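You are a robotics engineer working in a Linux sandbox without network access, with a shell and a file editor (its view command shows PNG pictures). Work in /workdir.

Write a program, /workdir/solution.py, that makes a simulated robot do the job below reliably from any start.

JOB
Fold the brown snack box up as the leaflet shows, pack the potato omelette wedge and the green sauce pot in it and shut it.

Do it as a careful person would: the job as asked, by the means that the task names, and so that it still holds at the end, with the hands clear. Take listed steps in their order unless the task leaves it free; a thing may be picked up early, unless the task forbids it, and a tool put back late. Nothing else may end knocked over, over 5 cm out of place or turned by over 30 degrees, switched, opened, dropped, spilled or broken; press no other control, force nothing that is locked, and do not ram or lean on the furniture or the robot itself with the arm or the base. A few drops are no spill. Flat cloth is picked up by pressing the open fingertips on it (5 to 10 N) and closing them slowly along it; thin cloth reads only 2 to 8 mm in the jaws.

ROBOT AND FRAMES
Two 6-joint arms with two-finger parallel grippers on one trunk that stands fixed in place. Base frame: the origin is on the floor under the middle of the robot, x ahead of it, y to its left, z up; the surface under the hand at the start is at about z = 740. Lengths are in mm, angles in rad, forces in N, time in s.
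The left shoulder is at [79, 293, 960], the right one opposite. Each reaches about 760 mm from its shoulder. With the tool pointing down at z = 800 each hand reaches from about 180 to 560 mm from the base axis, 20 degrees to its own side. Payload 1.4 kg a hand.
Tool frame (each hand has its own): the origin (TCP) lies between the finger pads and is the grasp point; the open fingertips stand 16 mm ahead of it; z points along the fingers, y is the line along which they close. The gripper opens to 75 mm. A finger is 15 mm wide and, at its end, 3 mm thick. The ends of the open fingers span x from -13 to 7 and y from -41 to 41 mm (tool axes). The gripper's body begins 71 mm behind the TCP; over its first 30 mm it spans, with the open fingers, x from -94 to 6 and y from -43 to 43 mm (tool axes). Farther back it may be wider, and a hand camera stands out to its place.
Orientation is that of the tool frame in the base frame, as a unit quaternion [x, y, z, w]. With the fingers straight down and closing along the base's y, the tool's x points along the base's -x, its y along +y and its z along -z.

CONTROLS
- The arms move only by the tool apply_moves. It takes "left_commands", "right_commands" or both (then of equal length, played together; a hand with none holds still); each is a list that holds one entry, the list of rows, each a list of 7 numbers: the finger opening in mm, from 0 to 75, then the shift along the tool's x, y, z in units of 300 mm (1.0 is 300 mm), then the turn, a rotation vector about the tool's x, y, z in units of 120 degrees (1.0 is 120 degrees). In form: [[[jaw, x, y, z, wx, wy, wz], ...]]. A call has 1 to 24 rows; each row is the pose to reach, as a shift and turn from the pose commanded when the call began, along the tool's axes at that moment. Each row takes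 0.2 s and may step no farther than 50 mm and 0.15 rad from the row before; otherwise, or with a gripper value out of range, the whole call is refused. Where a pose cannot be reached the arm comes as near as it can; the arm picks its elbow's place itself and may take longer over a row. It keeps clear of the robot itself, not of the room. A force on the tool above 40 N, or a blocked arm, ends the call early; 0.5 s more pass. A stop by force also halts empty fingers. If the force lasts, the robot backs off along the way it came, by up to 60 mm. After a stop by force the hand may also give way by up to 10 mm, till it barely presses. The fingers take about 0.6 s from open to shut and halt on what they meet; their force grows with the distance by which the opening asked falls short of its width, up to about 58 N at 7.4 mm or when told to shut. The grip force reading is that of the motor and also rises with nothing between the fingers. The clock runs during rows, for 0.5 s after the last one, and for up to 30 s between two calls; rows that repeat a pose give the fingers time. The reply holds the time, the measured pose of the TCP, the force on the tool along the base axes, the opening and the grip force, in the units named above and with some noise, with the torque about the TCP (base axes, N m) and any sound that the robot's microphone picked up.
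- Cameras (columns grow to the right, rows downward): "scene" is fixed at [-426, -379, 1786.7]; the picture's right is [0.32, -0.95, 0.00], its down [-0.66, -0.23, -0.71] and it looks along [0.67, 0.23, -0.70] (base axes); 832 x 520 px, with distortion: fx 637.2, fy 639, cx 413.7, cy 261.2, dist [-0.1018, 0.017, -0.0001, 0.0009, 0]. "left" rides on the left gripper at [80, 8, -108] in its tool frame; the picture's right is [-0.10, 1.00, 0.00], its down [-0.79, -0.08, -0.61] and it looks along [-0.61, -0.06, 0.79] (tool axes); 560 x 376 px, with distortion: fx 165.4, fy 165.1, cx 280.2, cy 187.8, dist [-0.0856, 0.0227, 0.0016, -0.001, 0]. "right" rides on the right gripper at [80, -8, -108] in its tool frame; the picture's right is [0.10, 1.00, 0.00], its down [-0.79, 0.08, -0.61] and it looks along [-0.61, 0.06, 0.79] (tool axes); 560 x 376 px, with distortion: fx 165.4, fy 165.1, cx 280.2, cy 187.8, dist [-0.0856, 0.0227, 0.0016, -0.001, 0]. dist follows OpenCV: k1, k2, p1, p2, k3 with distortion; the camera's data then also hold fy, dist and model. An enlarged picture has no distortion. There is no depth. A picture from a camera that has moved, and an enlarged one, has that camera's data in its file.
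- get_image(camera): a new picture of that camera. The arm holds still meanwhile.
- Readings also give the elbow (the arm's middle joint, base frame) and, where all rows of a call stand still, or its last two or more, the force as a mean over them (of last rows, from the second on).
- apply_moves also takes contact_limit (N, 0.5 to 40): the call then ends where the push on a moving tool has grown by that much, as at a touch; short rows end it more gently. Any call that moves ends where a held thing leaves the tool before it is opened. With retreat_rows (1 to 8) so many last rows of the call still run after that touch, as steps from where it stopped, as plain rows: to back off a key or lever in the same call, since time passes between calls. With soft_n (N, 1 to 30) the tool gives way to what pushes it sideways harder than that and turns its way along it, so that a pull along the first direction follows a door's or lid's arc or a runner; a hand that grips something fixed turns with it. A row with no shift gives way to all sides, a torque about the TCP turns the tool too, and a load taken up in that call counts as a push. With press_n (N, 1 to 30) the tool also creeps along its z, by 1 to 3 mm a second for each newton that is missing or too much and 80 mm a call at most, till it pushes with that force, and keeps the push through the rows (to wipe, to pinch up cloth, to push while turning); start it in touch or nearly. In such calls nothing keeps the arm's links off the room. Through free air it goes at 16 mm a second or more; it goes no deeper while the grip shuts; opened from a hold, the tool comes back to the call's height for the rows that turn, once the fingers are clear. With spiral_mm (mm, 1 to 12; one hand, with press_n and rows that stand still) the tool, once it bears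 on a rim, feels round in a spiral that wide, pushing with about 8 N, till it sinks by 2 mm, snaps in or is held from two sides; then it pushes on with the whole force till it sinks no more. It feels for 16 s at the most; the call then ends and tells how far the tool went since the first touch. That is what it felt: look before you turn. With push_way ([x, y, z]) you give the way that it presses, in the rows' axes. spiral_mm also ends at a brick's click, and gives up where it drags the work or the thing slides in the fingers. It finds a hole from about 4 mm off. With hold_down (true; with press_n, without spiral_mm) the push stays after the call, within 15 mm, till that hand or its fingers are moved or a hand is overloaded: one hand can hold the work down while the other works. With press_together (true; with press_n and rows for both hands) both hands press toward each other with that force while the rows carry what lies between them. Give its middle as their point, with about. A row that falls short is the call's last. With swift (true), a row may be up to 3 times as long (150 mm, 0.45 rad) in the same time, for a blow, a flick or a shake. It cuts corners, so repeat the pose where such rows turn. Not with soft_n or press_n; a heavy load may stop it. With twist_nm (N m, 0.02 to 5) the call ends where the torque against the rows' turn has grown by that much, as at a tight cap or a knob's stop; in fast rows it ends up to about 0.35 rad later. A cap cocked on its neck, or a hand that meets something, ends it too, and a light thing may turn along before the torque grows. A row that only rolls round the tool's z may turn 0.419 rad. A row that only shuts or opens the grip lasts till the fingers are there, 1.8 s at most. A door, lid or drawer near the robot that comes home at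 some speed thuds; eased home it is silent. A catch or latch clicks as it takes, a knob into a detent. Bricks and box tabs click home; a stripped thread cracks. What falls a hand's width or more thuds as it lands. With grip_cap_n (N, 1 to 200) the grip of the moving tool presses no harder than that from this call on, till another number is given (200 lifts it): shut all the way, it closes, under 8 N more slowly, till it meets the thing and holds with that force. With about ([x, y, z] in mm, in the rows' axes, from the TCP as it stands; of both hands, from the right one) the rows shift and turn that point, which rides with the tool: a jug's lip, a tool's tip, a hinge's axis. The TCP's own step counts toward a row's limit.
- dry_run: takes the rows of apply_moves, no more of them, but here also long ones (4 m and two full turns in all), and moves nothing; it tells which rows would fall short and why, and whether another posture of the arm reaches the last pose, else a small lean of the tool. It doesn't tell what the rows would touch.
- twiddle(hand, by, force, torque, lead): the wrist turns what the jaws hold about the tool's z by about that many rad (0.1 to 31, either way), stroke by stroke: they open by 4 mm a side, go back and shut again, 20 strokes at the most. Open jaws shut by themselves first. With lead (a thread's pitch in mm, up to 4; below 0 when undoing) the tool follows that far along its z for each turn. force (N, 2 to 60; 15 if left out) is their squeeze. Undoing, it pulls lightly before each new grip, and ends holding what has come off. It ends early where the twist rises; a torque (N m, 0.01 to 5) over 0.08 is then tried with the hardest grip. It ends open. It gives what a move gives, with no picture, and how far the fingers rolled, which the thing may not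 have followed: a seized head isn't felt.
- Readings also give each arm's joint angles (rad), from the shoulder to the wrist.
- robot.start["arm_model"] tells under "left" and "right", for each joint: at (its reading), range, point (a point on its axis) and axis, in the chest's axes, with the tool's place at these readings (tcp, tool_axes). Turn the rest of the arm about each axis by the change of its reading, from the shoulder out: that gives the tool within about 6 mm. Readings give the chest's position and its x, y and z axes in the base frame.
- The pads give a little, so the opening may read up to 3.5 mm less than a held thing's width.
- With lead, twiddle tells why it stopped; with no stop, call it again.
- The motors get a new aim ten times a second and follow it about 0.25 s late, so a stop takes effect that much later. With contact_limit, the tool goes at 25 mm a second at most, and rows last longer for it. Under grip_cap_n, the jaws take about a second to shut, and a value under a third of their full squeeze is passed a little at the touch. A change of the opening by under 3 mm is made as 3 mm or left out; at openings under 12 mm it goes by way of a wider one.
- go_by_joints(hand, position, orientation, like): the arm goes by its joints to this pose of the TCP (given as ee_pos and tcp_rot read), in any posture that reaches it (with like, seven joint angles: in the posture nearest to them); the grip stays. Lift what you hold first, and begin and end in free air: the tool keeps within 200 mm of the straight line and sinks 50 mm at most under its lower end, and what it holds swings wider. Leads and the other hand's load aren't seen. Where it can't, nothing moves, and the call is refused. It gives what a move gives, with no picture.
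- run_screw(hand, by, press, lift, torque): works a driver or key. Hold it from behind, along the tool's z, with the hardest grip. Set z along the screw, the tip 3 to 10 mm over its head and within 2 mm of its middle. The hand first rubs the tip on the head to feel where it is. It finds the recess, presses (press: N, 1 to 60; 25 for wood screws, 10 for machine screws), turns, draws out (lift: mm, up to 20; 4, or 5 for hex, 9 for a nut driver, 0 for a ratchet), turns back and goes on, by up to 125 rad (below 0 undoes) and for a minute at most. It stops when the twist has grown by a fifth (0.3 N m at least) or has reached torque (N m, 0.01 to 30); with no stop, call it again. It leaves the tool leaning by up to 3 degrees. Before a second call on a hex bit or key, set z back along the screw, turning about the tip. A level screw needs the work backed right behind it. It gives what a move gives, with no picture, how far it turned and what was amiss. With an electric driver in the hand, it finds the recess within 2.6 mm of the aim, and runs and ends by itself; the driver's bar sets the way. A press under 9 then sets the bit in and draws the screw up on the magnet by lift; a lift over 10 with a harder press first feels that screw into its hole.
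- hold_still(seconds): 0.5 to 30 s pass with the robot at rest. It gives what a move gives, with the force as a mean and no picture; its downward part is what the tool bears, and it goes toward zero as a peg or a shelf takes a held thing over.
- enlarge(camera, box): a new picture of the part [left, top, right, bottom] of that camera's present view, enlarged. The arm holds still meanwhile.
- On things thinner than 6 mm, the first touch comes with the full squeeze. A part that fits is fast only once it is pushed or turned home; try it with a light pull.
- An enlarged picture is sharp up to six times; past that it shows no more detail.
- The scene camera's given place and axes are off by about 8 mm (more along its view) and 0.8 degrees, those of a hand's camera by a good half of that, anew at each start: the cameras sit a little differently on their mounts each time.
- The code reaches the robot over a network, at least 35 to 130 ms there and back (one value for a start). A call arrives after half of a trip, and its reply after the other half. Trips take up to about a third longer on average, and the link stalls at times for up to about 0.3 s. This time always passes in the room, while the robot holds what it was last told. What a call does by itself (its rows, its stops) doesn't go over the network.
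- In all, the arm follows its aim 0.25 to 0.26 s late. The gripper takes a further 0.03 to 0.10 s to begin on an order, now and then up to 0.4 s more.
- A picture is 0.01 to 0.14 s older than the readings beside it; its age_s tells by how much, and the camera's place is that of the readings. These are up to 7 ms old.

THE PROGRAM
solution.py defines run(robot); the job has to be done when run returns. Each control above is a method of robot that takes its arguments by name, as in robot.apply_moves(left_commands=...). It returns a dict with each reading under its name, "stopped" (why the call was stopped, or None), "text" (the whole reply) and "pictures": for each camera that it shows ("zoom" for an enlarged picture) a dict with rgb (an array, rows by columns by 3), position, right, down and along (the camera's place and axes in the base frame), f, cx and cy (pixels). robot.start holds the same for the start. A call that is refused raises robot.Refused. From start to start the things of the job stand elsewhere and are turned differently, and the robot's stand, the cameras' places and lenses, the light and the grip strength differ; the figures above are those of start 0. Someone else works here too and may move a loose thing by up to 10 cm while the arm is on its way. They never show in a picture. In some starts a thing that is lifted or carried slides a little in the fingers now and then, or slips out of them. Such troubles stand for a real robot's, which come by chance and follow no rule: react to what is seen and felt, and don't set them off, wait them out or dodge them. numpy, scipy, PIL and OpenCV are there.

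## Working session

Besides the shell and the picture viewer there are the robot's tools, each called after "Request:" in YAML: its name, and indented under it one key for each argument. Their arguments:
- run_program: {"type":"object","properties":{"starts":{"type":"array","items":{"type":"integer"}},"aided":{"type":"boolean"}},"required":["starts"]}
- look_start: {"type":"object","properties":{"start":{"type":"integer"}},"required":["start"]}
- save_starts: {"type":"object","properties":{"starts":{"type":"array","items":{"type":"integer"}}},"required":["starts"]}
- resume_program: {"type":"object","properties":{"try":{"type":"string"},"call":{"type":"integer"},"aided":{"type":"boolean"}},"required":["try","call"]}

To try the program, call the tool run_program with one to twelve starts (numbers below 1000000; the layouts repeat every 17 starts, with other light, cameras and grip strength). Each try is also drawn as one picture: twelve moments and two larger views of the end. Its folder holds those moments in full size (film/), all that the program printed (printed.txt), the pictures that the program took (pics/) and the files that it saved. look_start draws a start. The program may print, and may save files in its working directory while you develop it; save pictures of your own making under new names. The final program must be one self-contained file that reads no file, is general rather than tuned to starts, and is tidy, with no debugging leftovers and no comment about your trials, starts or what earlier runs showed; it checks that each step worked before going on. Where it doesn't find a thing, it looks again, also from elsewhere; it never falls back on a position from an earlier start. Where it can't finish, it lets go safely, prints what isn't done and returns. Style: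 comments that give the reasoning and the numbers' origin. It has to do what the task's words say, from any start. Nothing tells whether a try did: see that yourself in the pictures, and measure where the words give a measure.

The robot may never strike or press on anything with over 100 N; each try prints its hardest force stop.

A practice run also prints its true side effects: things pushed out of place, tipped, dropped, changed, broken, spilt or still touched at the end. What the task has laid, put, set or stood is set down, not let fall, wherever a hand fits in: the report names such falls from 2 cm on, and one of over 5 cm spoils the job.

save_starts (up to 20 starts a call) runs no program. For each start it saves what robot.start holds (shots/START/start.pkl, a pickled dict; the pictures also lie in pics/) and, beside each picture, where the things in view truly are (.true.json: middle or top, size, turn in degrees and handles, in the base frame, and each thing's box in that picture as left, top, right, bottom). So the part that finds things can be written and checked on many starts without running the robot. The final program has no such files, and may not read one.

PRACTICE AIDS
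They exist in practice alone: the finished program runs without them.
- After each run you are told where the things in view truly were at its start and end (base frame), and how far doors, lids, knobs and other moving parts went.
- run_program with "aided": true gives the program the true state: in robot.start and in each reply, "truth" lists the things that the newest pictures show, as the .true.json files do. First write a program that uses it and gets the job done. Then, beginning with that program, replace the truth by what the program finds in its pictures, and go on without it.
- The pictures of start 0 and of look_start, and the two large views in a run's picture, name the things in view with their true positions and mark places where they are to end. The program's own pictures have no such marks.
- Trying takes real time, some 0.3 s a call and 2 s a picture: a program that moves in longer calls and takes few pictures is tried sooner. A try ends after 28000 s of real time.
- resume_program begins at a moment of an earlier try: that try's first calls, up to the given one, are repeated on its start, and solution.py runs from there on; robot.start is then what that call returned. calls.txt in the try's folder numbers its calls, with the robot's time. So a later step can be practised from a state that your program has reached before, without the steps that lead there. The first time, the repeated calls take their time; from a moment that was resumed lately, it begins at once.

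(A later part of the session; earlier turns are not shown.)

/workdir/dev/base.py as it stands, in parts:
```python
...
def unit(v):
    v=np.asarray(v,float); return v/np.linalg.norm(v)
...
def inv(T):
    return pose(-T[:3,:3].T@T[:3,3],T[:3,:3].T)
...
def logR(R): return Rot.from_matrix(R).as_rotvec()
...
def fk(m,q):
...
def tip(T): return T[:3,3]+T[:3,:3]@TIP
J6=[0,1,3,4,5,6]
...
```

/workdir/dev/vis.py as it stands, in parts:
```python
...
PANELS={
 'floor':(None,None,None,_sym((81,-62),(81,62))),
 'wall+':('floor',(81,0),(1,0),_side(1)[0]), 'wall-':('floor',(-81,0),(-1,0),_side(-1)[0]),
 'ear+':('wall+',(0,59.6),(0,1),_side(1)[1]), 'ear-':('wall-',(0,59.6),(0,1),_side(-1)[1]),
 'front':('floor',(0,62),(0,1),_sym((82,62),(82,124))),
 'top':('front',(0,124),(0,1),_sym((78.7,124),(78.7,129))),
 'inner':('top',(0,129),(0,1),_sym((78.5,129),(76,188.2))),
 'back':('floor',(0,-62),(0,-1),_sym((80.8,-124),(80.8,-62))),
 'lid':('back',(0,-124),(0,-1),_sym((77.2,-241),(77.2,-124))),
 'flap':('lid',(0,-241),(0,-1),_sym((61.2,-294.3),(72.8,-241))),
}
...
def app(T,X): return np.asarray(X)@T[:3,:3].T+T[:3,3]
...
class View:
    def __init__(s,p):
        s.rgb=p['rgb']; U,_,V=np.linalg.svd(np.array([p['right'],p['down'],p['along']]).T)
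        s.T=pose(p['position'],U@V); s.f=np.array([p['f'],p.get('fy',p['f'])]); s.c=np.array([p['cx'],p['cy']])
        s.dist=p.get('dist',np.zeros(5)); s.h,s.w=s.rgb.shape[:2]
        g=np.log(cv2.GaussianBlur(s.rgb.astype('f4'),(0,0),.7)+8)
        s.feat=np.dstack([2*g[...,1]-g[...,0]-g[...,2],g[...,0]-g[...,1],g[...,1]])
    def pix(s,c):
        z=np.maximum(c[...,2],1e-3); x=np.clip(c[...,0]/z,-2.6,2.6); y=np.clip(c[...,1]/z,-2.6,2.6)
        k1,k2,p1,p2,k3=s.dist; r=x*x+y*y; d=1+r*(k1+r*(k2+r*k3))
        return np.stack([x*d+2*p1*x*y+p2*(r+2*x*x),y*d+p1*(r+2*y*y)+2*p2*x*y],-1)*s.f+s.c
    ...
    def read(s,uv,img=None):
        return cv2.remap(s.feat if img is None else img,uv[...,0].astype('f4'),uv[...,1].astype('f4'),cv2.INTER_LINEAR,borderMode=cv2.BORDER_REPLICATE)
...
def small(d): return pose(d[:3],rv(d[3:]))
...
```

```bash
cd /workdir/dev; cat > t3.py <<'E'
from vis import *
np.set_printoptions(precision=2)
out=pickle.load(open('calfit.pkl','rb'))
def grav(m,q):
    T,P,A=fk(m,q)
    ms=[(1,(P[1]+P[3])/2,1.47),(3,(P[3]+P[4])/2,.98),(4,(P[4]+P[5])/2,.47),(5,P[6],.35),(6,(T@[-35,0,-90,1])[:3],.6)]
    return np.array([sum(np.cross(p-P[i],[0,0,-9.81*w])@A[i]/1000 for j,p,w in ms if j>=i) for i in J6])
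def model(m,q,sg,g,T0,mount,x,use):
    dq=x[:6]+x[12:18]*g*use[0]+x[18:24]*sg*use[1]+x[30:36]*np.tanh(g/.1)*use[3]
    q2=q.copy(); q2[J6]+=dq
    return small(x[24:30]*use[2])@fk(m,q2)[0]@T0@mount@small(x[6:12])
SG=np.r_[[.03]*6,[4]*3,[.01]*3,[.01,.003,.003,.01,.01,.01],[.005]*6,[3]*3,[.01]*3,[.005]*6]
def tw(T): return np.r_[T[:3,3],logR(T[:3,:3])]
for use in [(0,0,0,0),(1,0,0,0),(0,1,0,0),(1,1,0,0),(1,1,1,1)]:
  print('use',use)
  for s,(M,B,D,mount) in out.items():
   for h in ['left','right']:
    DD=[d for d in D if d[7]['n']>60 and d[7]['n']>.45*d[7]['tot'] and d[0]=='wide' and d[1]==h]
    pre=[(grav(M[h],d[3]),inv(fk(M[h],d[3])[0])@d[4],np.linalg.cholesky(np.linalg.inv(np.linalg.inv(d[7]['H'])+np.diag([.2]*3+[.001]*3)**2)).T) for d in DD]
    def res(x,sep=False):
        R=[];Bx=B@small(np.r_[x[36:38],0,0,0,x[38]])
        for (kind,h,sg,q,Tm,v,C,i),(g,T0,L) in zip(DD,pre):
            Tc=model(M[h],q,sg,g,T0,mount[h],x,use); e=tw(inv(Tc)@Bx@inv(C))
            R.append(tip(Tc@inv(mount[h]))-tip(Bx@inv(C)@inv(mount[h])) if sep else L@e)
        if sep: return np.array(R)
        return np.r_[np.concatenate(R),x/S]
    S=np.r_[SG,.4,.4,.005]; x=np.zeros(39)
    for it in range(3):
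        r=res(x); J=np.array([(res(x+e)-r)*100 for e in np.diag(S/100)]).T; w=np.ones(len(r)) if it==0 else 1/np.sqrt(1+(r/2)**2); x-=S*np.linalg.lstsq(J*w[:,None],r*w,rcond=None)[0]
    r=res(x)[:-39]; R=res(x,True); y=x
    print(s,h[0],'chi',np.sqrt(np.mean(r**2)).round(2),'tip',np.sqrt((R**2).mean(0)),'off',np.degrees(y[:6]).round(1),'cam',y[6:9].round(1),np.degrees(y[9:12]).round(1),*(['flex',(y[12:18]*1000).round(1)] if use[0] else []),*(['bl',(y[18:24]*1000).round(1)] if use[1] else []),*(['base',y[24:27].round(1),np.degrees(y[27:30]).round(1),'gs',(y[30:36]*1000).round(1)] if use[2] else []))
E
time python t3.py
```

```text
use (0, 0, 0, 0)
8 l chi 3.39 tip [1.46 1.61 2.  ] off [ 0.1  0.8 -0.1  1.   1.2  1.2] cam [-4.1 -1.  -0.3] [0.1 0.2 0.2]
8 r chi 4.49 tip [1.87 1.78 2.44] off [ 0.1 -0.6  1.8 -4.4  0.2  0. ] cam [0.6 2.4 6. ] [ 0.  -0.1 -0.2]
16 l chi 2.96 tip [1.29 1.65 1.41] off [ 0.   0.3  0.5  0.4  0.6 -1.7] cam [ 3.5 -4.5 -1.7] [-0.1  0.   0. ]
16 r chi 2.7 tip [1.16 1.27 0.93] off [ 0.2  0.4  0.1  0.8  1.  -3.3] cam [ 3.3  4.8 -0.8] [-0.4  0.3 -0.2]
4 l chi 2.37 tip [1.25 1.14 0.86] off [ 0.6 -0.   0.6 -1.3  1.  -0.2] cam [-3.  -0.9 -3.9] [ 0.3 -0.1  0.1]
4 r chi 2.11 tip [1.06 1.   0.55] off [-0.4 -0.2  1.   1.5 -1.1 -4.8] cam [-1.6 -1.   2.4] [0.2 0.3 0. ]
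use (1, 0, 0, 0)
8 l chi 3.27 tip [1.38 1.59 1.93] off [-0.   0.2 -0.4  0.8  1.1  1.1] cam [-4.1 -2.   1. ] [0.1 0.2 0.2] flex [-0.   0.6  0.7  9.5  1.7 -2.5]
8 r chi 4.52 tip [1.86 1.58 2.57] off [ 0.2 -1.8  1.7 -4.1  0.2  0. ] cam [0.8 0.8 8.1] [-0.1 -0.1 -0.2] flex [-0.   1.2  1.   8.6 13.   2.8]
16 l chi 2.74 tip [1.14 1.53 1.52] off [ 0.1 -0.8  0.7  0.2  0.6 -1.6] cam [ 3.7 -5.5 -0.7] [-0.1  0.   0. ] flex [ 0.   0.9  0.8  6.   9.4 -2.9]
16 r chi 2.4 tip [0.88 1.23 0.98] off [ 0.2 -0.1 -0.1  0.8  1.1 -3.3] cam [3.  3.5 1.4] [-0.4  0.3 -0.2] flex [ 0.   0.6 -0.3 13.8 -0.2  3.6]
4 l chi 2.28 tip [1.24 1.14 0.69] off [ 0.5 -1.1  1.6 -1.3  0.9 -0.2] cam [-3.1 -1.5 -3.3] [ 0.3 -0.1  0.1] flex [ 0.   1.3 -3.   1.4  4.5  6.1]
4 r chi 1.8 tip [0.8  1.06 0.6 ] off [-0.6 -0.8  0.8  1.7 -1.  -4.9] cam [-1.8 -2.3  4.4] [0.2 0.3 0.1] flex [-0.   0.8 -0.1 11.5 -1.3  6. ]
use (0, 1, 0, 0)
8 l chi 2.68 tip [0.85 1.17 1.91] off [-0.1  1.2 -0.7  1.1  1.1  0.9] cam [-4.8 -0.5 -0.7] [0.2 0.2 0.3] bl [-3.6 -0.9 -0.4 -0.8 -0.5 -0.8]
8 r chi 4.15 tip [1.74 1.23 2.4 ] off [ 0.1 -0.4  1.3 -4.1  0.2  0.1] cam [0.6 1.5 6.5] [-0.2 -0.1 -0.1] bl [-3.4 -1.  -1.  -2.9 -1.7 -1.3]
16 l chi 2.23 tip [0.59 0.96 1.37] off [-0.1  0.4  0.   0.6  0.5 -1.7] cam [ 3.1 -5.1 -1.8] [-0.1  0.1  0.1] bl [-4.  -0.6 -1.2 -1.7 -2.6 -0.7]
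16 r chi 2.11 tip [0.8  1.08 0.82] off [ 0.1  0.5  0.1  0.9  1.  -3.4] cam [ 3.4  4.9 -0.5] [-0.5  0.3 -0.2] bl [-3.1 -1.3 -1.1 -0.6 -0.8  0.4]
4 l chi 1.35 tip [0.63 0.54 0.74] off [ 0.6  0.6 -0.  -1.4  1.  -0.1] cam [-3.1  1.3 -5.9] [ 0.2 -0.1  0.1] bl [-3.1 -0.7 -0.2  0.5 -1.4 -0.4]
4 r chi 1.66 tip [0.98 0.76 0.57] off [-0.6  0.4  0.5  1.6 -1.1 -5. ] cam [-1.8 -0.9  1.4] [0.1 0.3 0.1] bl [-3.4 -1.  -0.7 -1.1  0.  -1.3]
use (1, 1, 0, 0)
8 l chi 2.5 tip [0.76 1.   1.88] off [-0.1  0.5 -0.9  0.9  1.   0.9] cam [-4.7 -1.6  0.3] [0.2 0.2 0.2] flex [-0.   0.8  0.9 10.2  5.5 -3.2] bl [-3.3 -1.8 -0.2  0.1 -0.4 -0.5]
8 r chi 4.31 tip [1.83 1.1  2.48] off [ 0.1 -1.1  1.1 -3.9  0.3  0.1] cam [0.8 0.4 8.1] [-0.1 -0.1 -0.1] flex [ 0.   0.7  1.   6.6  8.7 -2.7] bl [-3.1 -0.7 -0.3 -2.  -1.2 -1.2]
16 l chi 2.02 tip [0.5  0.82 1.37] off [-0.1 -0.1  0.1  0.4  0.4 -1.7] cam [ 3.2 -5.3 -1.1] [-0.1  0.1  0.1] flex [  0.    0.4   1.3   3.4   2.5 -11.6] bl [-3.8 -1.1 -1.6 -1.5 -3.  -0.7]
16 r chi 1.73 tip [0.53 0.91 0.87] off [ 0.1 -0.1 -0.1  0.8  1.  -3.3] cam [3.2 3.9 1.1] [-0.4  0.3 -0.2] flex [-0.   0.7 -0.1 12.7  2.8 -4.6] bl [-3.  -1.2 -0.5 -0.2 -0.5 -0.3]
4 l chi 1.24 tip [0.57 0.49 0.67] off [ 0.6  0.1  0.2 -1.3  0.9 -0.1] cam [-3.   0.8 -5.3] [ 0.2 -0.1  0.1] flex [ 0.   0.6  0.  -2.5 12.7  0.3] bl [-3.1 -0.9 -0.2  0.2 -0.8 -0.2]
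4 r chi 1.5 tip [0.78 0.85 0.55] off [-0.7 -0.3  0.4  1.6 -1.1 -5.1] cam [-1.8 -1.9  3.1] [0.1 0.3 0.1] flex [ 0.   0.5  0.8  9.3  1.9 -0.7] bl [-3.  -0.4 -0.1 -0.1 -0.9 -1.1]
use (1, 1, 1, 1)
8 l chi 1.03 tip [0.58 0.81 0.65] off [-1.3  0.7 -0.4  1.   0.5  1.4] cam [-3.7 -1.8  0.5] [0.2 0.3 0.2] flex [-0.   0.9  0.6  7.   5.3  0.4] bl [-2.7 -0.9 -0.2 -0.4 -0.8 -0.6] base [16.1 -0.1 -4.3] [ 0.  -1.3 -1.3] gs [ 0.   0.3 -0.2  2.3  2.1  0.8]
8 r chi 4.29 tip [1.95 1.19 2.28] off [-0.2  0.3  0.4 -3.6  0.2  0.1] cam [0.6 0.4 8.9] [-0.1 -0.1 -0.1] flex [0.  0.4 0.4 8.  1.  0.3] bl [-2.8 -1.   0.  -1.7 -1.3 -1.2] base [ 2.1  2.4 -0.7] [ 0.3 -1.   0.5] gs [-0.   0.2  0.2  0.7  4.   0.9]
16 l chi 0.96 tip [0.46 0.55 0.48] off [-1.6 -0.2  0.2  0.5 -0.1 -1.4] cam [ 3.7 -5.5 -0.9] [-0.   0.1  0.1] flex [-0.   0.9  0.5  5.9  5.2 -1.4] bl [-3.  -0.8 -0.6 -1.2 -1.5 -1.1] base [ 9.6 -1.  -4.5] [ 0.2 -0.9 -1. ] gs [ 0.  -0.1  0.1  2.7  2.2 -3.9]
16 r chi 0.87 tip [0.43 0.58 0.56] off [-1.   0.7  0.   0.7  0.8 -3. ] cam [ 2.8  5.1 -0. ] [-0.4  0.4 -0.1] flex [-0.   0.5  0.8  5.4  1.8 -0.3] bl [-2.6 -1.1 -0.6 -0.5 -0.7 -1. ] base [17.2  0.5 -2.7] [ 0.1 -1.1  1.5] gs [-0.   0.3  0.   3.2  2.5 -0.8]
4 l chi 0.81 tip [0.45 0.47 0.56] off [-0.5  0.3 -0.2 -1.2  0.4  0. ] cam [-2.8  0.2 -4.4] [ 0.3 -0.   0.1] flex [0.  0.7 0.1 3.9 8.8 0.2] bl [-3.  -0.7 -0.5 -0.6 -0.9 -0.4] base [ 1.5 -5.1 -2.1] [-0.1 -0.7 -0.4] gs [-0.   0.2 -0.1 -0.5  1.4  0.5]
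4 r chi 0.99 tip [0.68 0.59 0.57] off [-1.5  0.6  0.2  1.9 -1.2 -4.9] cam [-1.8 -1.1  2.9] [0.1 0.3 0.1] flex [ 0.   0.6  0.6  6.  -0.9  1. ] bl [-2.9 -0.7 -0.  -0.2 -0.6 -0.7] base [20.5  0.7 -2.7] [ 0.1 -1.   1.3] gs [-0.   0.3  0.1  3.1  3.3  2.6]
real	0m15.066s
user	0m15.153s
sys	0m0.056s
```

```bash
cd /workdir/dev; cat > t4.py <<'E'
from vis import *
ims=[]
for s in [8,16,4]:
    st,D=pickle.load(open(f'../runs/012_start{s}/cal.pkl','rb'))
    for kind,h,sg,o in D:
        if kind=='tips':
            p=next(iter(o['pictures'].values())); ims.append(p['rgb'][...,::-1]); print(s,h,sg,p['rgb'].shape,p['f'],p['cx'],p['cy'],[k for k in p],o['text'][:200] if s==8 else '')
cv2.imwrite('../pics/m.png',np.vstack([np.hstack(ims[i:i+4]) for i in(0,4,8)]))
E
python t4.py
```

```text
8 left 75 (375, 560, 3) 496.8 280.1 181.3 ['position', 'right', 'down', 'along', 'f', 'cx', 'cy', 'age_s', 'rgb'] 3.00 times; it has an f, cx and cy of its own
8 left 0 (375, 560, 3) 496.8 280.1 181.3 ['position', 'right', 'down', 'along', 'f', 'cx', 'cy', 'age_s', 'rgb'] 3.00 times; it has an f, cx and cy of its own
8 right 75 (375, 560, 3) 496.8 280.1 181.3 ['position', 'right', 'down', 'along', 'f', 'cx', 'cy', 'age_s', 'rgb'] 3.00 times; it has an f, cx and cy of its own
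8 right 0 (375, 560, 3) 496.8 280.1 181.3 ['position', 'right', 'down', 'along', 'f', 'cx', 'cy', 'age_s', 'rgb'] 3.00 times; it has an f, cx and cy of its own
16 left 75 (375, 560, 3) 496.8 280.1 181.3 ['position', 'right', 'down', 'along', 'f', 'cx', 'cy', 'age_s', 'rgb'] 
16 left 0 (375, 560, 3) 496.8 280.1 181.3 ['position', 'right', 'down', 'along', 'f', 'cx', 'cy', 'age_s', 'rgb'] 
16 right 75 (375, 560, 3) 496.8 280.1 181.3 ['position', 'right', 'down', 'along', 'f', 'cx', 'cy', 'age_s', 'rgb'] 
16 right 0 (375, 560, 3) 496.8 280.1 181.3 ['position', 'right', 'down', 'along', 'f', 'cx', 'cy', 'age_s', 'rgb'] 
4 left 75 (375, 560, 3) 496.8 280.1 181.3 ['position', 'right', 'down', 'along', 'f', 'cx', 'cy', 'age_s', 'rgb'] 
4 left 0 (375, 560, 3) 496.8 280.1 181.3 ['position', 'right', 'down', 'along', 'f', 'cx', 'cy', 'age_s', 'rgb'] 
4 right 75 (375, 560, 3) 496.8 280.1 181.3 ['position', 'right', 'down', 'along', 'f', 'cx', 'cy', 'age_s', 'rgb'] 
4 right 0 (375, 560, 3) 496.8 280.1 181.3 ['position', 'right', 'down', 'along', 'f', 'cx', 'cy', 'age_s', 'rgb'] 
```

View /workdir/pics/m.png

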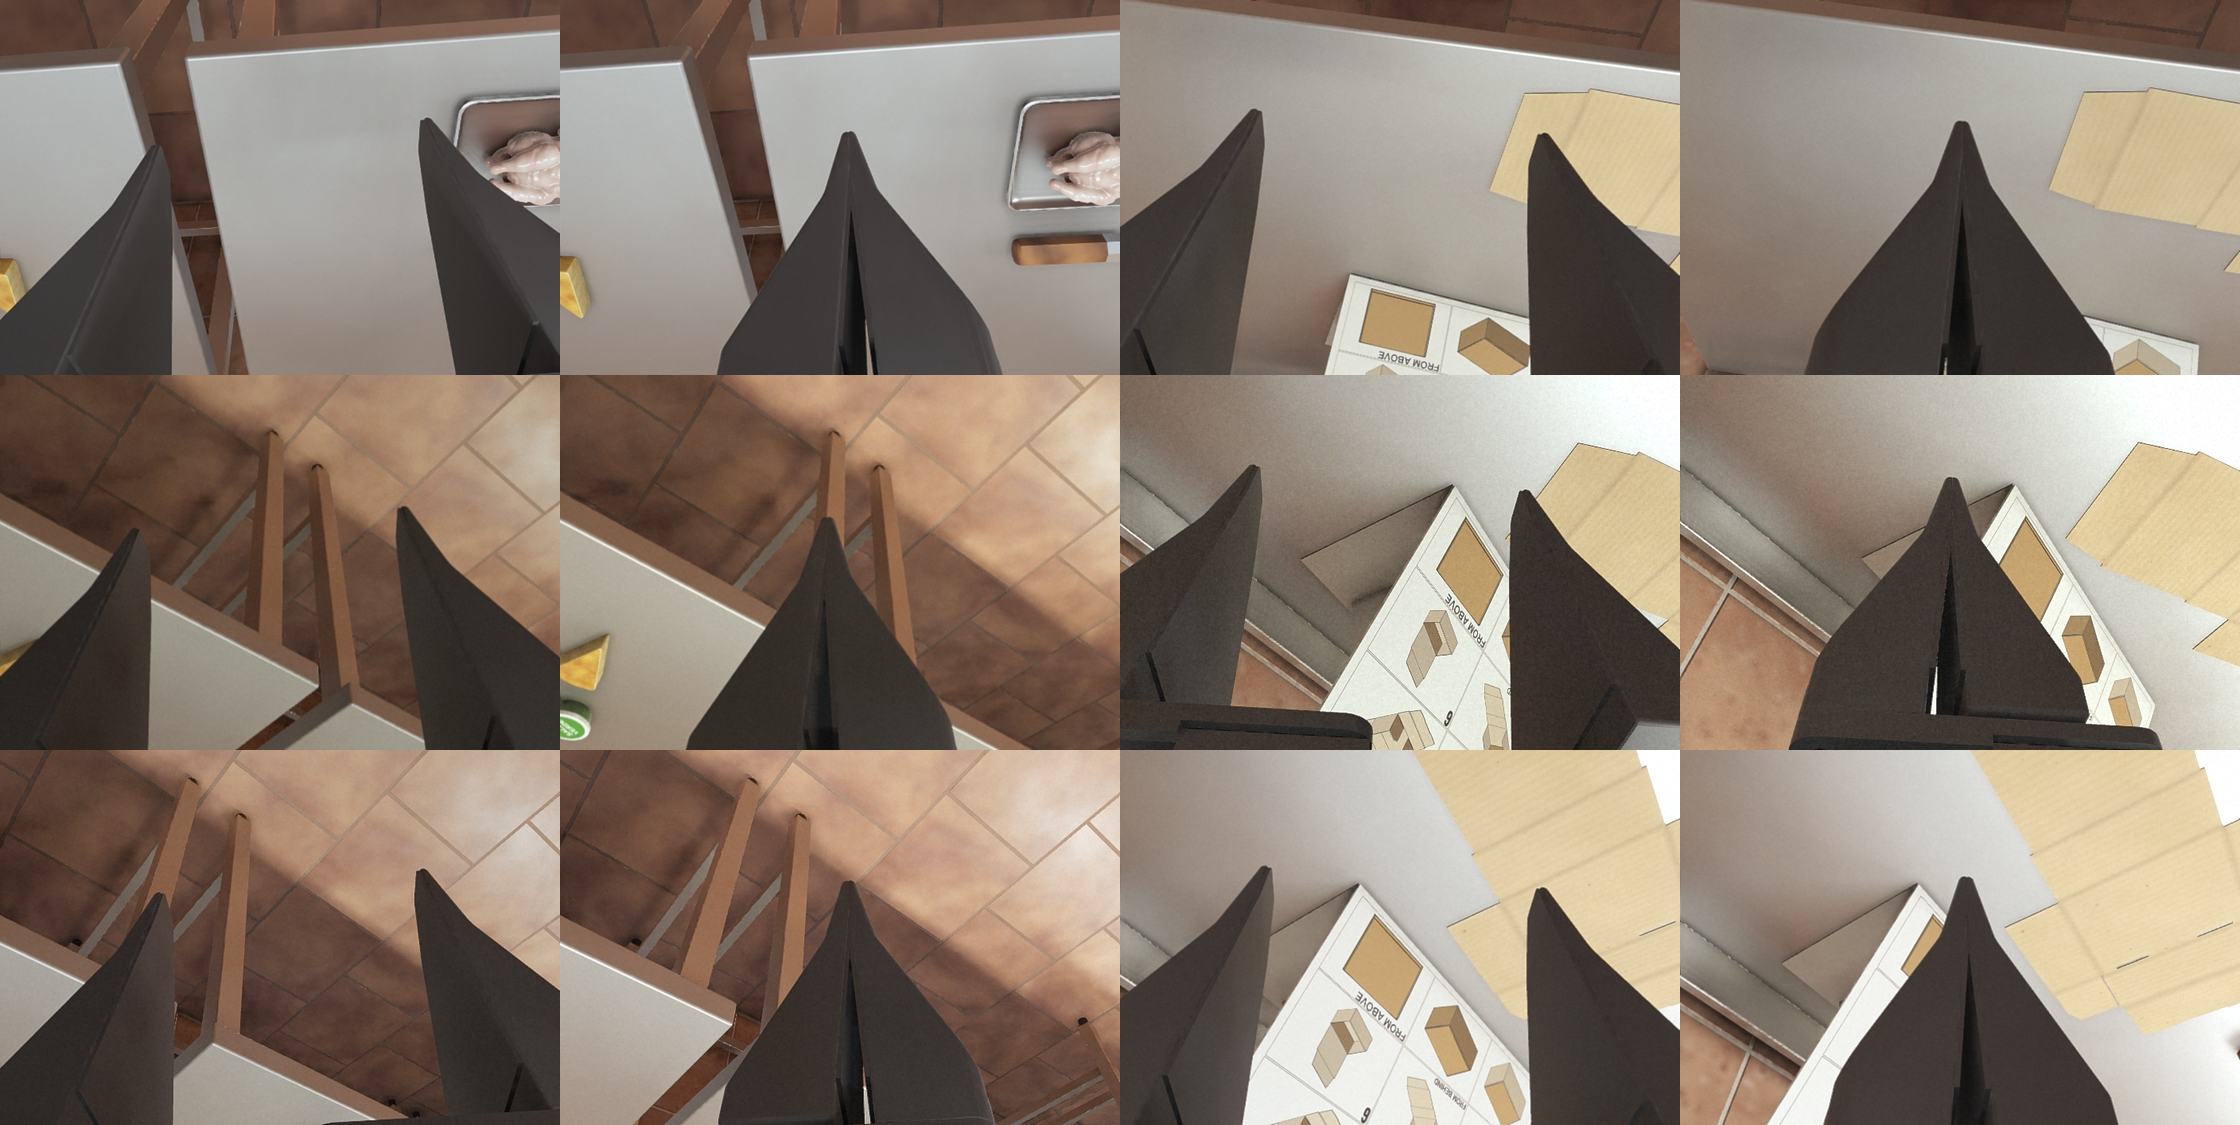

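```bash
cd /workdir/dev; cat > t5.py <<'E'
from vis import *
np.set_printoptions(precision=2)
out=pickle.load(open('calfit.pkl','rb'))
# free camera per picture; fit the outline's edges and lens terms
edges={}
def eid(P):
    best=None
    for n,(par,p,d,poly) in PANELS.items():
        Q=np.array(poly,float)
        for k,(a,b) in enumerate(zip(Q,np.roll(Q,-1,0))):
            L=np.linalg.norm(b-a); t=(b-a)/L; o=np.array([t[1],-t[0]]); s=(P[:2]-a)@t; e=(P[:2]-a)@o
            if 0<s<L and -.1<e<2.1 and L>12:
                if abs(e)>1 and n!='inner': continue
                if best is None or abs(e)<best[0]: best=(abs(e),(n,tuple(a),tuple(b),round(e)),o,s/L)
    return best
rows=[];cache={}
for s,(M,B,D,mount) in out.items():
    for kind,h,sg,q,Tm,v,C,i in D:
        if i['n']<100: continue
        ok=abs(i['r'])<.9; P=i['P'][ok]; n=i['nrm'][ok]; z=i['z'][ok]
        f=lambda d,P=P:((v.pix(app(small(d)@C,P))-z)*n).sum(1)
        r=f(np.zeros(6)); J=np.array([(f(e)-r)/e.sum() for e in np.diag([.1]*3+[5e-4]*3)]).T
        G=np.zeros((len(P),80)); I=[cache.setdefault(tuple(p[:2].round(2)),None) or cache.__setitem__(tuple(p[:2].round(2)),eid(p)) or cache[tuple(p[:2].round(2))] for p in P]
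        O=np.array([[*e[2],0] for e in I]); g=(f(np.zeros(6),P+O*.1)-r)*10
        for k,e in enumerate(I):
            j=edges.setdefault(e[1],len(edges)); G[k,8+2*j]=g[k]*(1-e[3]); G[k,9+2*j]=g[k]*e[3]
        u=z-v.c; rr=((u/v.f)**2).sum(1)
        if kind=='wide': G[:,0]=(u*n).sum(1)*.01; G[:,1]=(u*n).sum(1)*rr*.01; G[:,2:4]=n; G[:,4]=u[:,1]*n[:,1]*.01; G[:,7]=(u*n).sum(1)*rr*rr*.01
        G[:,5]=1; G[:,6]=(f(np.zeros(6),P+np.c_[0*g,0*g,(P[:,2]>1)*.1])-r)*10
        N=np.eye(len(P))-J@np.linalg.pinv(J); rows.append((N@G,N@r,s,h))
for sel in [None]+[(s,h) for s in out for h in('left','right')]:
    A=np.vstack([a for a,b,s,h in rows if sel in(None,(s,h))]); b=np.concatenate([b for a,b,s,h in rows if sel in(None,(s,h))])
    x=-np.linalg.solve(A.T@A/.09+np.eye(80),A.T@b/.09); print(sel,'rms',b.std().round(3),(b+A@x).std().round(3),'f%,k1,cx,cy,fy%,bias,thick,k2',x[:8])
    if sel is None:
        for e,j in sorted(edges.items()): print(e[0],[float(a) for a in e[1]+e[2]],e[3],x[8+2*j:10+2*j])
E
time python t5.py
```

```text
None rms 0.237 0.193 f%,k1,cx,cy,fy%,bias,thick,k2 [ 0.19 -0.01 -0.39 -0.21 -0.03  0.06  0.25  0.04]
back [-80.8, -62.0, -80.8, -124.0] 0 [-0.2  -0.12]
back [80.8, -124.0, 80.8, -62.0] 0 [-0.21 -0.2 ]
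ear+ [131.5, 118.5, 82.5, 118.5] 0 [0.3  0.44]
ear+ [141.2, 59.6, 141.2, 99.5] 0 [-0.06 -0.08]
ear+ [141.2, 99.5, 131.5, 118.5] 0 [-0.18 -0.2 ]
ear- [-141.2, 99.5, -141.2, 59.6] 0 [-0.08 -0.06]
ear- [-131.5, 118.5, -141.2, 99.5] 0 [-0.09 -0.24]
ear- [-82.5, 118.5, -131.5, 118.5] 0 [0.22 0.26]
flap [-72.8, -241.0, -61.2, -294.3] 0 [0.33 0.13]
flap [-61.2, -294.3, 61.2, -294.3] 0 [-0.03  0.73]
flap [61.2, -294.3, 72.8, -241.0] 0 [0.29 0.28]
front [-82.0, 124.0, -82.0, 62.0] 0 [-0.65  1.64]
front [82.0, 62.0, 82.0, 124.0] 0 [ 2.08 -0.73]
inner [-76.0, 188.2, -78.5, 129.0] 0 [-0.58 -0.2 ]
inner [76.0, 188.2, -76.0, 188.2] 0 [0.03 0.01]
inner [76.0, 188.2, -76.0, 188.2] 2 [ 0.04 -0.11]
inner [78.5, 129.0, 76.0, 188.2] 0 [-0.24 -0.65]
lid [-77.2, -124.0, -77.2, -241.0] 0 [0.1 0. ]
lid [77.2, -241.0, 77.2, -124.0] 0 [-0.15 -0.01]
wall+ [81.0, -59.6, 143.0, -59.6] 0 [ 0.05 -0.1 ]
wall+ [143.0, -59.6, 143.0, 59.6] 0 [-0.53 -0.46]
wall- [-143.0, -59.6, -81.0, -59.6] 0 [ 0.11 -0.15]
wall- [-143.0, 59.6, -143.0, -59.6] 0 [-0.47 -0.41]
(8, 'left') rms 0.217 0.17 f%,k1,cx,cy,fy%,bias,thick,k2 [ 0.11  0.03 -0.15 -0.61  0.1  -0.09  0.57  0.03]
(8, 'right') rms 0.226 0.189 f%,k1,cx,cy,fy%,bias,thick,k2 [ 0.74 -0.12 -0.68 -0.18  0.05 -0.1   0.41  0.12]
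(16, 'left') rms 0.248 0.192 f%,k1,cx,cy,fy%,bias,thick,k2 [ 0.06  0.07 -0.24 -0.21 -0.18  0.21 -0.33  0.01]
(16, 'right') rms 0.264 0.197 f%,k1,cx,cy,fy%,bias,thick,k2 [ 0.27 -0.17 -0.59 -0.18 -0.05 -0.08  0.04  0.08]
(4, 'left') rms 0.248 0.186 f%,k1,cx,cy,fy%,bias,thick,k2 [ 0.31  0.17 -0.35 -0.05  0.13  0.15  0.05  0.02]
(4, 'right') rms 0.201 0.134 f%,k1,cx,cy,fy%,bias,thick,k2 [-0.04  0.04 -0.79 -0.26  0.    0.25  0.19  0.04]
real	0m0.771s
user	0m1.229s
sys	0m0.072s
```

```bash
cd /workdir/dev; sed -i 's/s\*143/s*142.6/g; s/118\.5/118.8/g; s/(76,188.2)/(75.5,188.2)/; s/(61.2,-294.3),(72.8,-241)/(61.4,-294.6),(73.1,-241)/; s/(80.8,-124),(80.8,-62)/(80.6,-124),(80.6,-62)/' vis.py; sed -i "s/s.c=np.array(\[p\['cx'\],p\['cy'\]\])/s.c=np.array([p['cx'],p['cy']])-.5/" vis.py; python t2.py >/dev/null
cat > t6.py <<'E'
from vis import *
np.set_printoptions(precision=2)
out=pickle.load(open('calfit.pkl','rb'))
for s in out:
    for h in('left','right'): print(s,h,np.round(out[s][0][h]['point'][0],1),np.round(out[s][0][h]['point'][1],1),np.round(out[s][0][h]['at'],2))
def grav(m,q):
    T,P,A=fk(m,q)
    ms=[(1,(P[1]+P[3])/2,1.47),(3,(P[3]+P[4])/2,.98),(4,(P[4]+P[5])/2,.47),(5,P[6],.35),(6,(T@[-35,0,-90,1])[:3],.6)]
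    return np.array([sum(np.cross(p-P[i],[0,0,-9.81*w])@A[i]/1000 for j,p,w in ms if j>=i) for i in J6])
def tw(T): return np.r_[T[:3,3],logR(T[:3,:3])]
rows=[]
for a,(s,(M,B,D,mount)) in enumerate(out.items()):
    for kind,h,sg,q,Tm,v,C,i in D:
        if not(i['n']>90 and i['n']>.6*i['tot'] and kind=='wide'): continue
        Tc=B@inv(C); Tr=Tm@mount[h]; Rc=Tr[:3,:3]; pc=Tr[:3,3]; T,P,A=fk(M[h],q)
        rot=lambda ax,p:np.r_[Rc.T@np.cross(ax,pc-p),Rc.T@ax]; tr=lambda d:np.r_[Rc.T@d,0,0,0]
        e=tw(inv(Tr)@Tc); L=np.linalg.cholesky(np.linalg.inv(np.linalg.inv(i['H'])*.25+np.diag([.25]*3+[.001]*3)**2)).T
        J=np.array([rot(A[j],P[j]) for j in J6]).T; g=grav(M[h],q); I=np.eye(3)
        link=[unit(P[3]-P[1]),unit(P[4]-P[3]),unit(P[5]-P[4])]
        cols={('off',s,h):J,('cam',s,h):np.eye(6),('box',s):np.array([tr(I[0]),tr(I[1]),rot(I[2],B[:3,3])]).T,
          ('flex',):J*g,('bl',):J*sg,('gs',):J*np.tanh(g/.15),
          ('bt',s,h):np.array([tr(d) for d in I]).T,('br',s,h):np.array([rot(d,P[0]) for d in I[:2]]).T,
          ('gbr',):np.array([rot(d,P[0]) for d in I[:2]]).T*[1 if h=='left' else -1,1],
          ('len',s,h):np.array([tr(d) for d in link]).T,('glen',):np.array([tr(d) for d in link]).T,
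          ('ecc',s,h):np.c_[J*np.sin(q[J6]),J*np.cos(q[J6])],('gain',s,h):J*q[J6],
          ('ax',s,h):np.array([rot(np.cross(A[j],d),P[j]) for j,d in zip([1,3,4],link)]+[rot(d,P[j]) for j,d in zip([1,3,4],link)]).T}
        rows.append((e,L,cols,Tr,Tm,s,h))
SG=dict(off=[.02,.02,.02,.03,.03,.05],cam=[4]*3+[.006]*3,box=[.3,.3,.005],flex=[.01,.003,.003,.01,.01,.01],bl=[.005]*6,gs=[.005]*6,bt=[3]*3,br=[.01]*2,gbr=[.02]*2,len=[2]*3,glen=[3]*3,ecc=[.01]*12,gain=[.01]*6,ax=[.005]*6)
def fit(use,show=()):
    keys={};S=[]
    for e,L,cols,*_ in rows:
        for k in cols:
            if k[0] in use and k not in keys: keys[k]=slice(len(S),len(S)+len(SG[k[0]])); S+=SG[k[0]]
    S=np.array(S); A=np.zeros((len(rows),6,len(S)))
    for n,(e,L,cols,*_) in enumerate(rows):
        for k in cols:
            if k in keys: A[n][:,keys[k]]=cols[k]
    Ls=np.array([r[1] for r in rows]); E=np.array([r[0] for r in rows]); w=np.ones(len(rows))
    for it in range(3):
        a=(Ls@A*w[:,None,None]).reshape(-1,len(S))*S; b=((Ls@E[...,None])[...,0]*w[:,None]).ravel(); H=a.T@a+np.eye(len(S)); x=np.linalg.solve(H,a.T@b)
        r=(Ls@(E-A@(x*S))[...,None])[...,0]; c=np.sqrt((r**2).mean(1)); w=1/np.sqrt(1+(c/3)**2)
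    print(use[3:],'chi',np.median(c).round(2),'ev',round(((a@x-b)**2).sum()+x@x+np.linalg.slogdet(H)[1]))
    for k in keys:
        if k[0] in show: print('   ',k,(x*S)[keys[k]]*np.where(np.array(SG[k[0]])<.1,1000,1))
b=['off','cam','box','flex','bl','gs']
fit(b[:3]);fit(b,['flex','bl','gs'])
for k in['bt','br','gbr','len','glen','ecc','gain','ax']: fit(b+[k],[k])
E
time python t6.py
```

```text
8 left [ 60.  300.  -40.9] [ 76.6 311.2   0. ] [-0.6   0.43  0.    1.41  1.29  1.58 -0.59]
8 right [  60.  -300.   -40.9] [  77.  -289.5    0. ] [0.55 0.28 0.   1.61 1.25 1.56 0.54]
16 left [ 60.  300.  -40.9] [ 76. 312.   0.] [-0.64  0.08  0.    1.67  1.39  1.58 -0.64]
16 right [  60.  -300.   -40.9] [  77.1 -310.4    0. ] [-0.55  0.44  0.    1.4   1.29  1.58 -0.55]
4 left [ 60.  300.  -40.9] [ 76.2 288.2   0. ] [0.63 0.42 0.   1.42 1.29 1.56 0.62]
4 right [  60.  -300.   -40.9] [  79.6 -295.8    0. ] [0.21 0.14 0.   1.79 1.21 1.57 0.21]
[] chi 3.15 ev 3951
['flex', 'bl', 'gs'] chi 2.14 ev 3246
    ('flex',) [ 0.    0.56  0.51  8.87 -3.94 -4.27]
    ('bl',) [-3.26 -1.06 -0.52 -0.49 -1.1  -0.69]
    ('gs',) [ 0.    0.22 -0.99  1.11  2.08 -6.8 ]
['flex', 'bl', 'gs', 'bt'] chi 1.71 ev 2381
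    ('bt', 8, 'left') [ 1.43 -1.6  -2.12]
    ('bt', 8, 'right') [-10.02  -1.84  -0.67]
    ('bt', 16, 'left') [ 2.01 -3.06 -1.38]
    ('bt', 16, 'right') [ 7.52  2.39 -2.29]
    ('bt', 4, 'left') [-4.49 -1.04  0.52]
    ('bt', 4, 'right') [12.26  3.14 -2.87]
['flex', 'bl', 'gs', 'br'] chi 1.38 ev 2597
    ('br', 8, 'left') [  0.73 -20.26]
    ('br', 8, 'right') [-0.87 -7.98]
    ('br', 16, 'left') [  1.46 -16.69]
    ('br', 16, 'right') [  4.05 -18.5 ]
    ('br', 4, 'left') [ -5.1 -15.5]
    ('br', 4, 'right') [  0.79 -26.26]
['flex', 'bl', 'gs', 'gbr'] chi 1.46 ev 2643
    ('gbr',) [ -0.67 -17.41]
['flex', 'bl', 'gs', 'len'] chi 2.09 ev 2966
    ('len', 8, 'left') [ 0.17  0.44 -0.2 ]
    ('len', 8, 'right') [-4.27 -4.73  1.62]
    ('len', 16, 'left') [-0.21  0.11  0.31]
    ('len', 16, 'right') [ 1.84  2.13 -0.02]
    ('len', 4, 'left') [-1.15 -2.36  2.28]
    ('len', 4, 'right') [ 2.58  4.07 -0.48]
['flex', 'bl', 'gs', 'glen'] chi 2.13 ev 3263
    ('glen',) [-0.22 -0.02  0.28]
['flex', 'bl', 'gs', 'ecc'] chi 1.78 ev 2940
    ('ecc', 8, 'left') [-9.26  3.89 -7.24 -1.4  -4.84 -1.24  1.91 11.57  5.15  2.64  5.56  0.28]
    ('ecc', 8, 'right') [  8.19   6.85  18.7   -3.64   6.18  -3.02   1.33 -10.62  -4.96  -8.57   8.14   3.23]
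    ('ecc', 16, 'left') [-5.14  4.65  8.6  -0.85 -0.85 -0.94  4.71 11.79  4.32  0.76  6.45  0.7 ]
    ('ecc', 16, 'right') [-2.74  5.12 -4.94  5.02  6.73 -1.96  7.29 -1.98 -4.33  6.42  0.37 -1.66]
    ('ecc', 4, 'left') [ 1.78 -0.86 -8.3   0.34 -2.23 -2.92  4.92  2.24  4.24  2.54 10.47  0.01]
    ('ecc', 4, 'right') [-18.05 -13.5   -2.52   0.46   5.25   3.08   5.33   3.1    3.19   9.94   1.35  -5.99]
['flex', 'bl', 'gs', 'gain'] chi 1.87 ev 2926
    ('gain', 8, 'left') [-7.28 -7.37 -5.89 -2.37 -4.31 -1.05]
    ('gain', 8, 'right') [ 6.19  6.79 -5.44 -0.86 -6.72 -1.51]
    ('gain', 16, 'left') [-7.   -6.27 -3.94 -0.05 -5.43 -0.49]
    ('gain', 16, 'right') [-6.94  2.16  4.48  1.73 -0.12 -1.74]
    ('gain', 4, 'left') [-3.05 -3.26 -6.44 -0.9  -9.57 -2.05]
    ('gain', 4, 'right') [-17.42 -16.55  -1.68  -2.43   0.34   1.6 ]
['flex', 'bl', 'gs', 'ax'] chi 2.07 ev 3234
    ('ax', 8, 'left') [  2.26  -1.06   4.49   3.35   4.91 -10.53]
    ('ax', 8, 'right') [-0.24  1.21 -8.23  2.97  1.94  6.57]
    ('ax', 16, 'left') [  0.58  -1.2    6.08   5.17   3.14 -11.57]
    ('ax', 16, 'right') [-0.96  0.56 -0.15 -3.56 -2.18  4.1 ]
    ('ax', 4, 'left') [ 0.25  0.   -0.68  1.22  1.68 -3.23]
    ('ax', 4, 'right') [ 0.97  6.01 -3.86  6.85  3.17  0.97]
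real	0m0.586s
user	0m0.839s
sys	0m0.044s
```

```bash
cd /workdir/dev; python - <<'E'
s=open('t6.py').read()
s=s[:s.index("fit(b[:3])")].replace("    for k in keys:\n        if k[0] in show","    if 'r' in show:\n        for (ss,hh) in sorted({(r[5],r[6]) for r in rows}): print(ss,hh,np.array([ci for ci,r in zip(c,rows) if r[5:]==(ss,hh)]).round(1))\n    for k in keys:\n        if k[0] in show")
s+='''
fit(b+['bt','br'],['bt','br','r','off','cam','flex','bl','gs','box'])
fit(b+['bt','gbr'],['bt','gbr'])
for k in ['len','glen','ecc','gain','ax']: fit(b+['bt','br',k])
'''
open('t7.py','w').write(s)
E
python t7.py | tail -n +7
```

```text
['flex', 'bl', 'gs', 'bt', 'br'] chi 0.92 ev 1597
4 left [1.3 1.1 0.9 1.1 0.9 0.9 0.6 1.4 0.4 0.6 0.9 0.5 0.7 1.1 0.4 1.6 0.8 0.7 0.6 0.6]
4 right [0.7 1.2 0.6 1.  1.2 0.6 1.1 1.1 0.8 0.9 0.8 0.7 1.3 1.1 1.3 1.1 1. ]
8 left [0.7 0.8 0.9 1.  0.7 1.4 1.4 1.8 1.  1.1 0.9 0.7 1.8 2.  0.9 1.7 0.9 0.9 0.5]
8 right [ 1.4 20.2  8.2  1.   1.6  2.7  0.9  1.   0.7  1.6  2.7  0.9  0.5  1.1  0.7  0.8  0.6  1.1  1.4]
16 left [0.6 0.4 0.7 0.8 0.8 0.9 1.7 1.2 1.5 1.3 1.2 1.  0.7 1.1 1.1 1.  1.4 1.  1.6]
16 right [0.8 0.5 1.4 0.8 1.  0.6 1.1 0.8 0.6 1.5 0.8 0.6 1.7 0.9 0.9 0.8 0.9 1.6 0.9]
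    ('off', 8, 'left') [-1.02 10.38 -9.66 17.97  8.13 23.5 ]
    ('cam', 8, 'left') [-4.1  -1.9   1.28  6.18  3.6   3.78]
    ('box', 8) [-0.08 -0.04 -3.45]
    ('flex',) [ 0.    0.67  1.19  6.44  2.61 -0.2 ]
    ('bl',) [-2.82 -0.86 -0.37 -0.65 -0.98 -0.92]
    ('gs',) [ 0.    1.72 -0.44  2.48  3.61 -0.34]
    ('bt', 8, 'left') [ 2.18 -1.38 -3.47]
    ('br', 8, 'left') [ -0.33 -21.62]
    ('off', 8, 'right') [  6.63  -0.3    0.1  -57.1    4.08   3.67]
    ('cam', 8, 'right') [ 0.57  0.13  9.18  1.37 -2.97 -2.5 ]
    ('bt', 8, 'right') [-10.45  -2.53  -1.31]
    ('br', 8, 'right') [  4.2  -14.08]
    ('off', 16, 'left') [ -4.19   0.67   1.81   7.02  -1.36 -25.68]
    ('cam', 16, 'left') [ 3.32 -5.5  -0.45  1.51  1.84  0.66]
    ('box', 16) [ 0.1  -0.01  4.35]
    ('bt', 16, 'left') [ 2.62 -2.8  -1.62]
    ('br', 16, 'left') [  1.72 -16.14]
    ('off', 16, 'right') [  5.34   4.59   2.26  13.07  12.38 -55.71]
    ('cam', 16, 'right') [ 3.39  5.27  0.38 -4.56  2.74 -0.15]
    ('bt', 16, 'right') [ 7.87  2.01 -2.68]
    ('br', 16, 'right') [  1.81 -17.81]
    ('off', 4, 'left') [  3.35   9.28  -6.55 -26.42   7.71  -0.89]
    ('cam', 4, 'left') [-3.13 -0.53 -3.93  6.29 -1.53 -0.1 ]
    ('box', 4) [0.07 0.01 6.16]
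    ('bt', 4, 'left') [-4.47 -1.34 -0.5 ]
    ('br', 4, 'left') [ -5.67 -14.8 ]
    ('off', 4, 'right') [-11.33   2.9    5.06  33.38 -21.09 -87.32]
    ('cam', 4, 'right') [-1.9  -1.09  3.81  2.6   3.63  1.87]
    ('bt', 4, 'right') [11.5   2.76 -2.97]
    ('br', 4, 'right') [  2.66 -16.78]
['flex', 'bl', 'gs', 'bt', 'gbr'] chi 1.04 ev 1632
    ('bt', 8, 'left') [ 2.03 -1.31 -2.68]
    ('gbr',) [ -2.21 -18.07]
    ('bt', 8, 'right') [-10.35  -2.64  -2.  ]
    ('bt', 16, 'left') [ 2.46 -2.74 -1.64]
    ('bt', 16, 'right') [ 7.82  2.02 -2.58]
    ('bt', 4, 'left') [-4.34 -1.38 -1.21]
    ('bt', 4, 'right') [11.35  2.64 -2.85]
['flex', 'bl', 'gs', 'bt', 'br', 'len'] chi 0.81 ev 1497
['flex', 'bl', 'gs', 'bt', 'br', 'glen'] chi 0.82 ev 1477
['flex', 'bl', 'gs', 'bt', 'br', 'ecc'] chi 0.83 ev 1711
['flex', 'bl', 'gs', 'bt', 'br', 'gain'] chi 0.82 ev 1628
['flex', 'bl', 'gs', 'bt', 'br', 'ax'] chi 0.89 ev 1664
```

```bash
cd /workdir/dev; python - <<'E'
s=open('t7.py').read()
s=s[:s.index("fit(b+['bt','br'],")].replace("    for k in keys:\n        if k[0] in show","    global X; X={k:(x*S)[keys[k]] for k in keys}\n    for k in keys:\n        if k[0] in show").replace("(c/3)**2)","(c/2)**4)")
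s+='''
fit(b+['bt','br','gbr','glen'],['gbr','glen','br','bt','flex','bl','gs','cam'])
for s in [8,16,4]:
    st,D=pickle.load(open(f'../runs/012_start{s}/cal.pkl','rb'))
    for kind,h,sg,o in D:
        if kind=='tips':
            p=next(iter(o['pictures'].values())); v=View(p); g=cv2.GaussianBlur(p['rgb'].astype('f4'),(0,0),1)
            cv2.imwrite(f'../pics/tip_{s}{h}{sg}.png',p['rgb'][...,::-1])
            if h=='left': continue
            dark=(g.max(2)<95).astype('u1'); n,lab=cv2.connectedComponents(dark); U=[]
            for x0 in([60,500] if sg else [280]):
                ys,xs=np.nonzero(lab==lab[320,x0]); k=(xs<280)==(x0<280) if sg else xs>0; ys,xs=ys[k],xs[k]; t=ys<=ys.min()+2; U.append([xs[t].mean(),ys.min()-.5])
            C=out[s][3][h]@small(X['cam',s,h]); d=v.ray(U)@C[:3,:3].T
            print(s,h,sg,np.round(U,1).tolist(),[(C[:3,3]+a*(16-C[2,3])/a[2]).round(1).tolist() for a in d])
'''
open('t8.py','w').write(s)
E
python t8.py | tail -n +7
```

```text
['flex', 'bl', 'gs', 'bt', 'br', 'gbr', 'glen'] chi 0.82 ev 1350
    ('cam', 8, 'left') [-3.96 -0.9   0.59  6.49  3.48  3.63]
    ('flex',) [ 0.    0.52  0.42  6.    1.13 -0.57]
    ('bl',) [-2.63 -0.74 -0.15 -0.43 -0.97 -1.02]
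    ('gs',) [ 0.    2.22 -0.    2.83  3.81 -0.92]
    ('bt', 8, 'left') [ 3.83 -3.55 -3.6 ]
    ('br', 8, 'left') [ 2.33 -5.58]
    ('gbr',) [ -0.7  -14.99]
    ('glen',) [-1.74 -1.6  -0.35]
    ('cam', 8, 'right') [ 0.5   0.83  8.58  1.47 -2.76 -2.33]
    ('bt', 8, 'right') [-9.28 -1.56 -1.37]
    ('br', 8, 'right') [2.78 2.74]
    ('cam', 16, 'left') [ 3.41 -4.45 -1.19  1.89  1.79  0.6 ]
    ('bt', 16, 'left') [ 4.09 -4.42 -1.83]
    ('br', 16, 'left') [ 3.5  -0.26]
    ('cam', 16, 'right') [ 3.2   5.94 -0.18 -4.31  2.72 -0.1 ]
    ('bt', 16, 'right') [ 9.41  3.27 -2.56]
    ('br', 16, 'right') [-0.35 -1.82]
    ('cam', 4, 'left') [-3.07 -0.12 -4.05  6.54 -1.65 -0.2 ]
    ('bt', 4, 'left') [-3.04 -3.74  0.3 ]
    ('br', 4, 'left') [-1.9   2.54]
    ('cam', 4, 'right') [-1.68 -0.48  3.51  2.7   3.6   1.77]
    ('bt', 4, 'right') [12.56  2.8  -3.15]
    ('br', 4, 'right') [ 1.69 -1.37]
8 right 75 [[134.1, 108.5], [423.2, 133.5]] [[3.4, -39.5, 16.0], [3.3, 40.6, 16.0]]
8 right 0 [[281.1, 120.5]] [[3.5, 0.5, 16.0]]
16 right 75 [[132.6, 89.5], [404.8, 114.5]] [[5.3, -39.6, 16.0], [4.7, 40.1, 16.0]]
16 right 0 [[271.2, 102.5]] [[4.9, 0.3, 16.0]]
4 right 75 [[144.2, 115.5], [421.8, 137.5]] [[4.4, -39.1, 16.0], [4.7, 40.4, 16.0]]
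4 right 0 [[285.4, 126.5]] [[4.6, 0.7, 16.0]]
```

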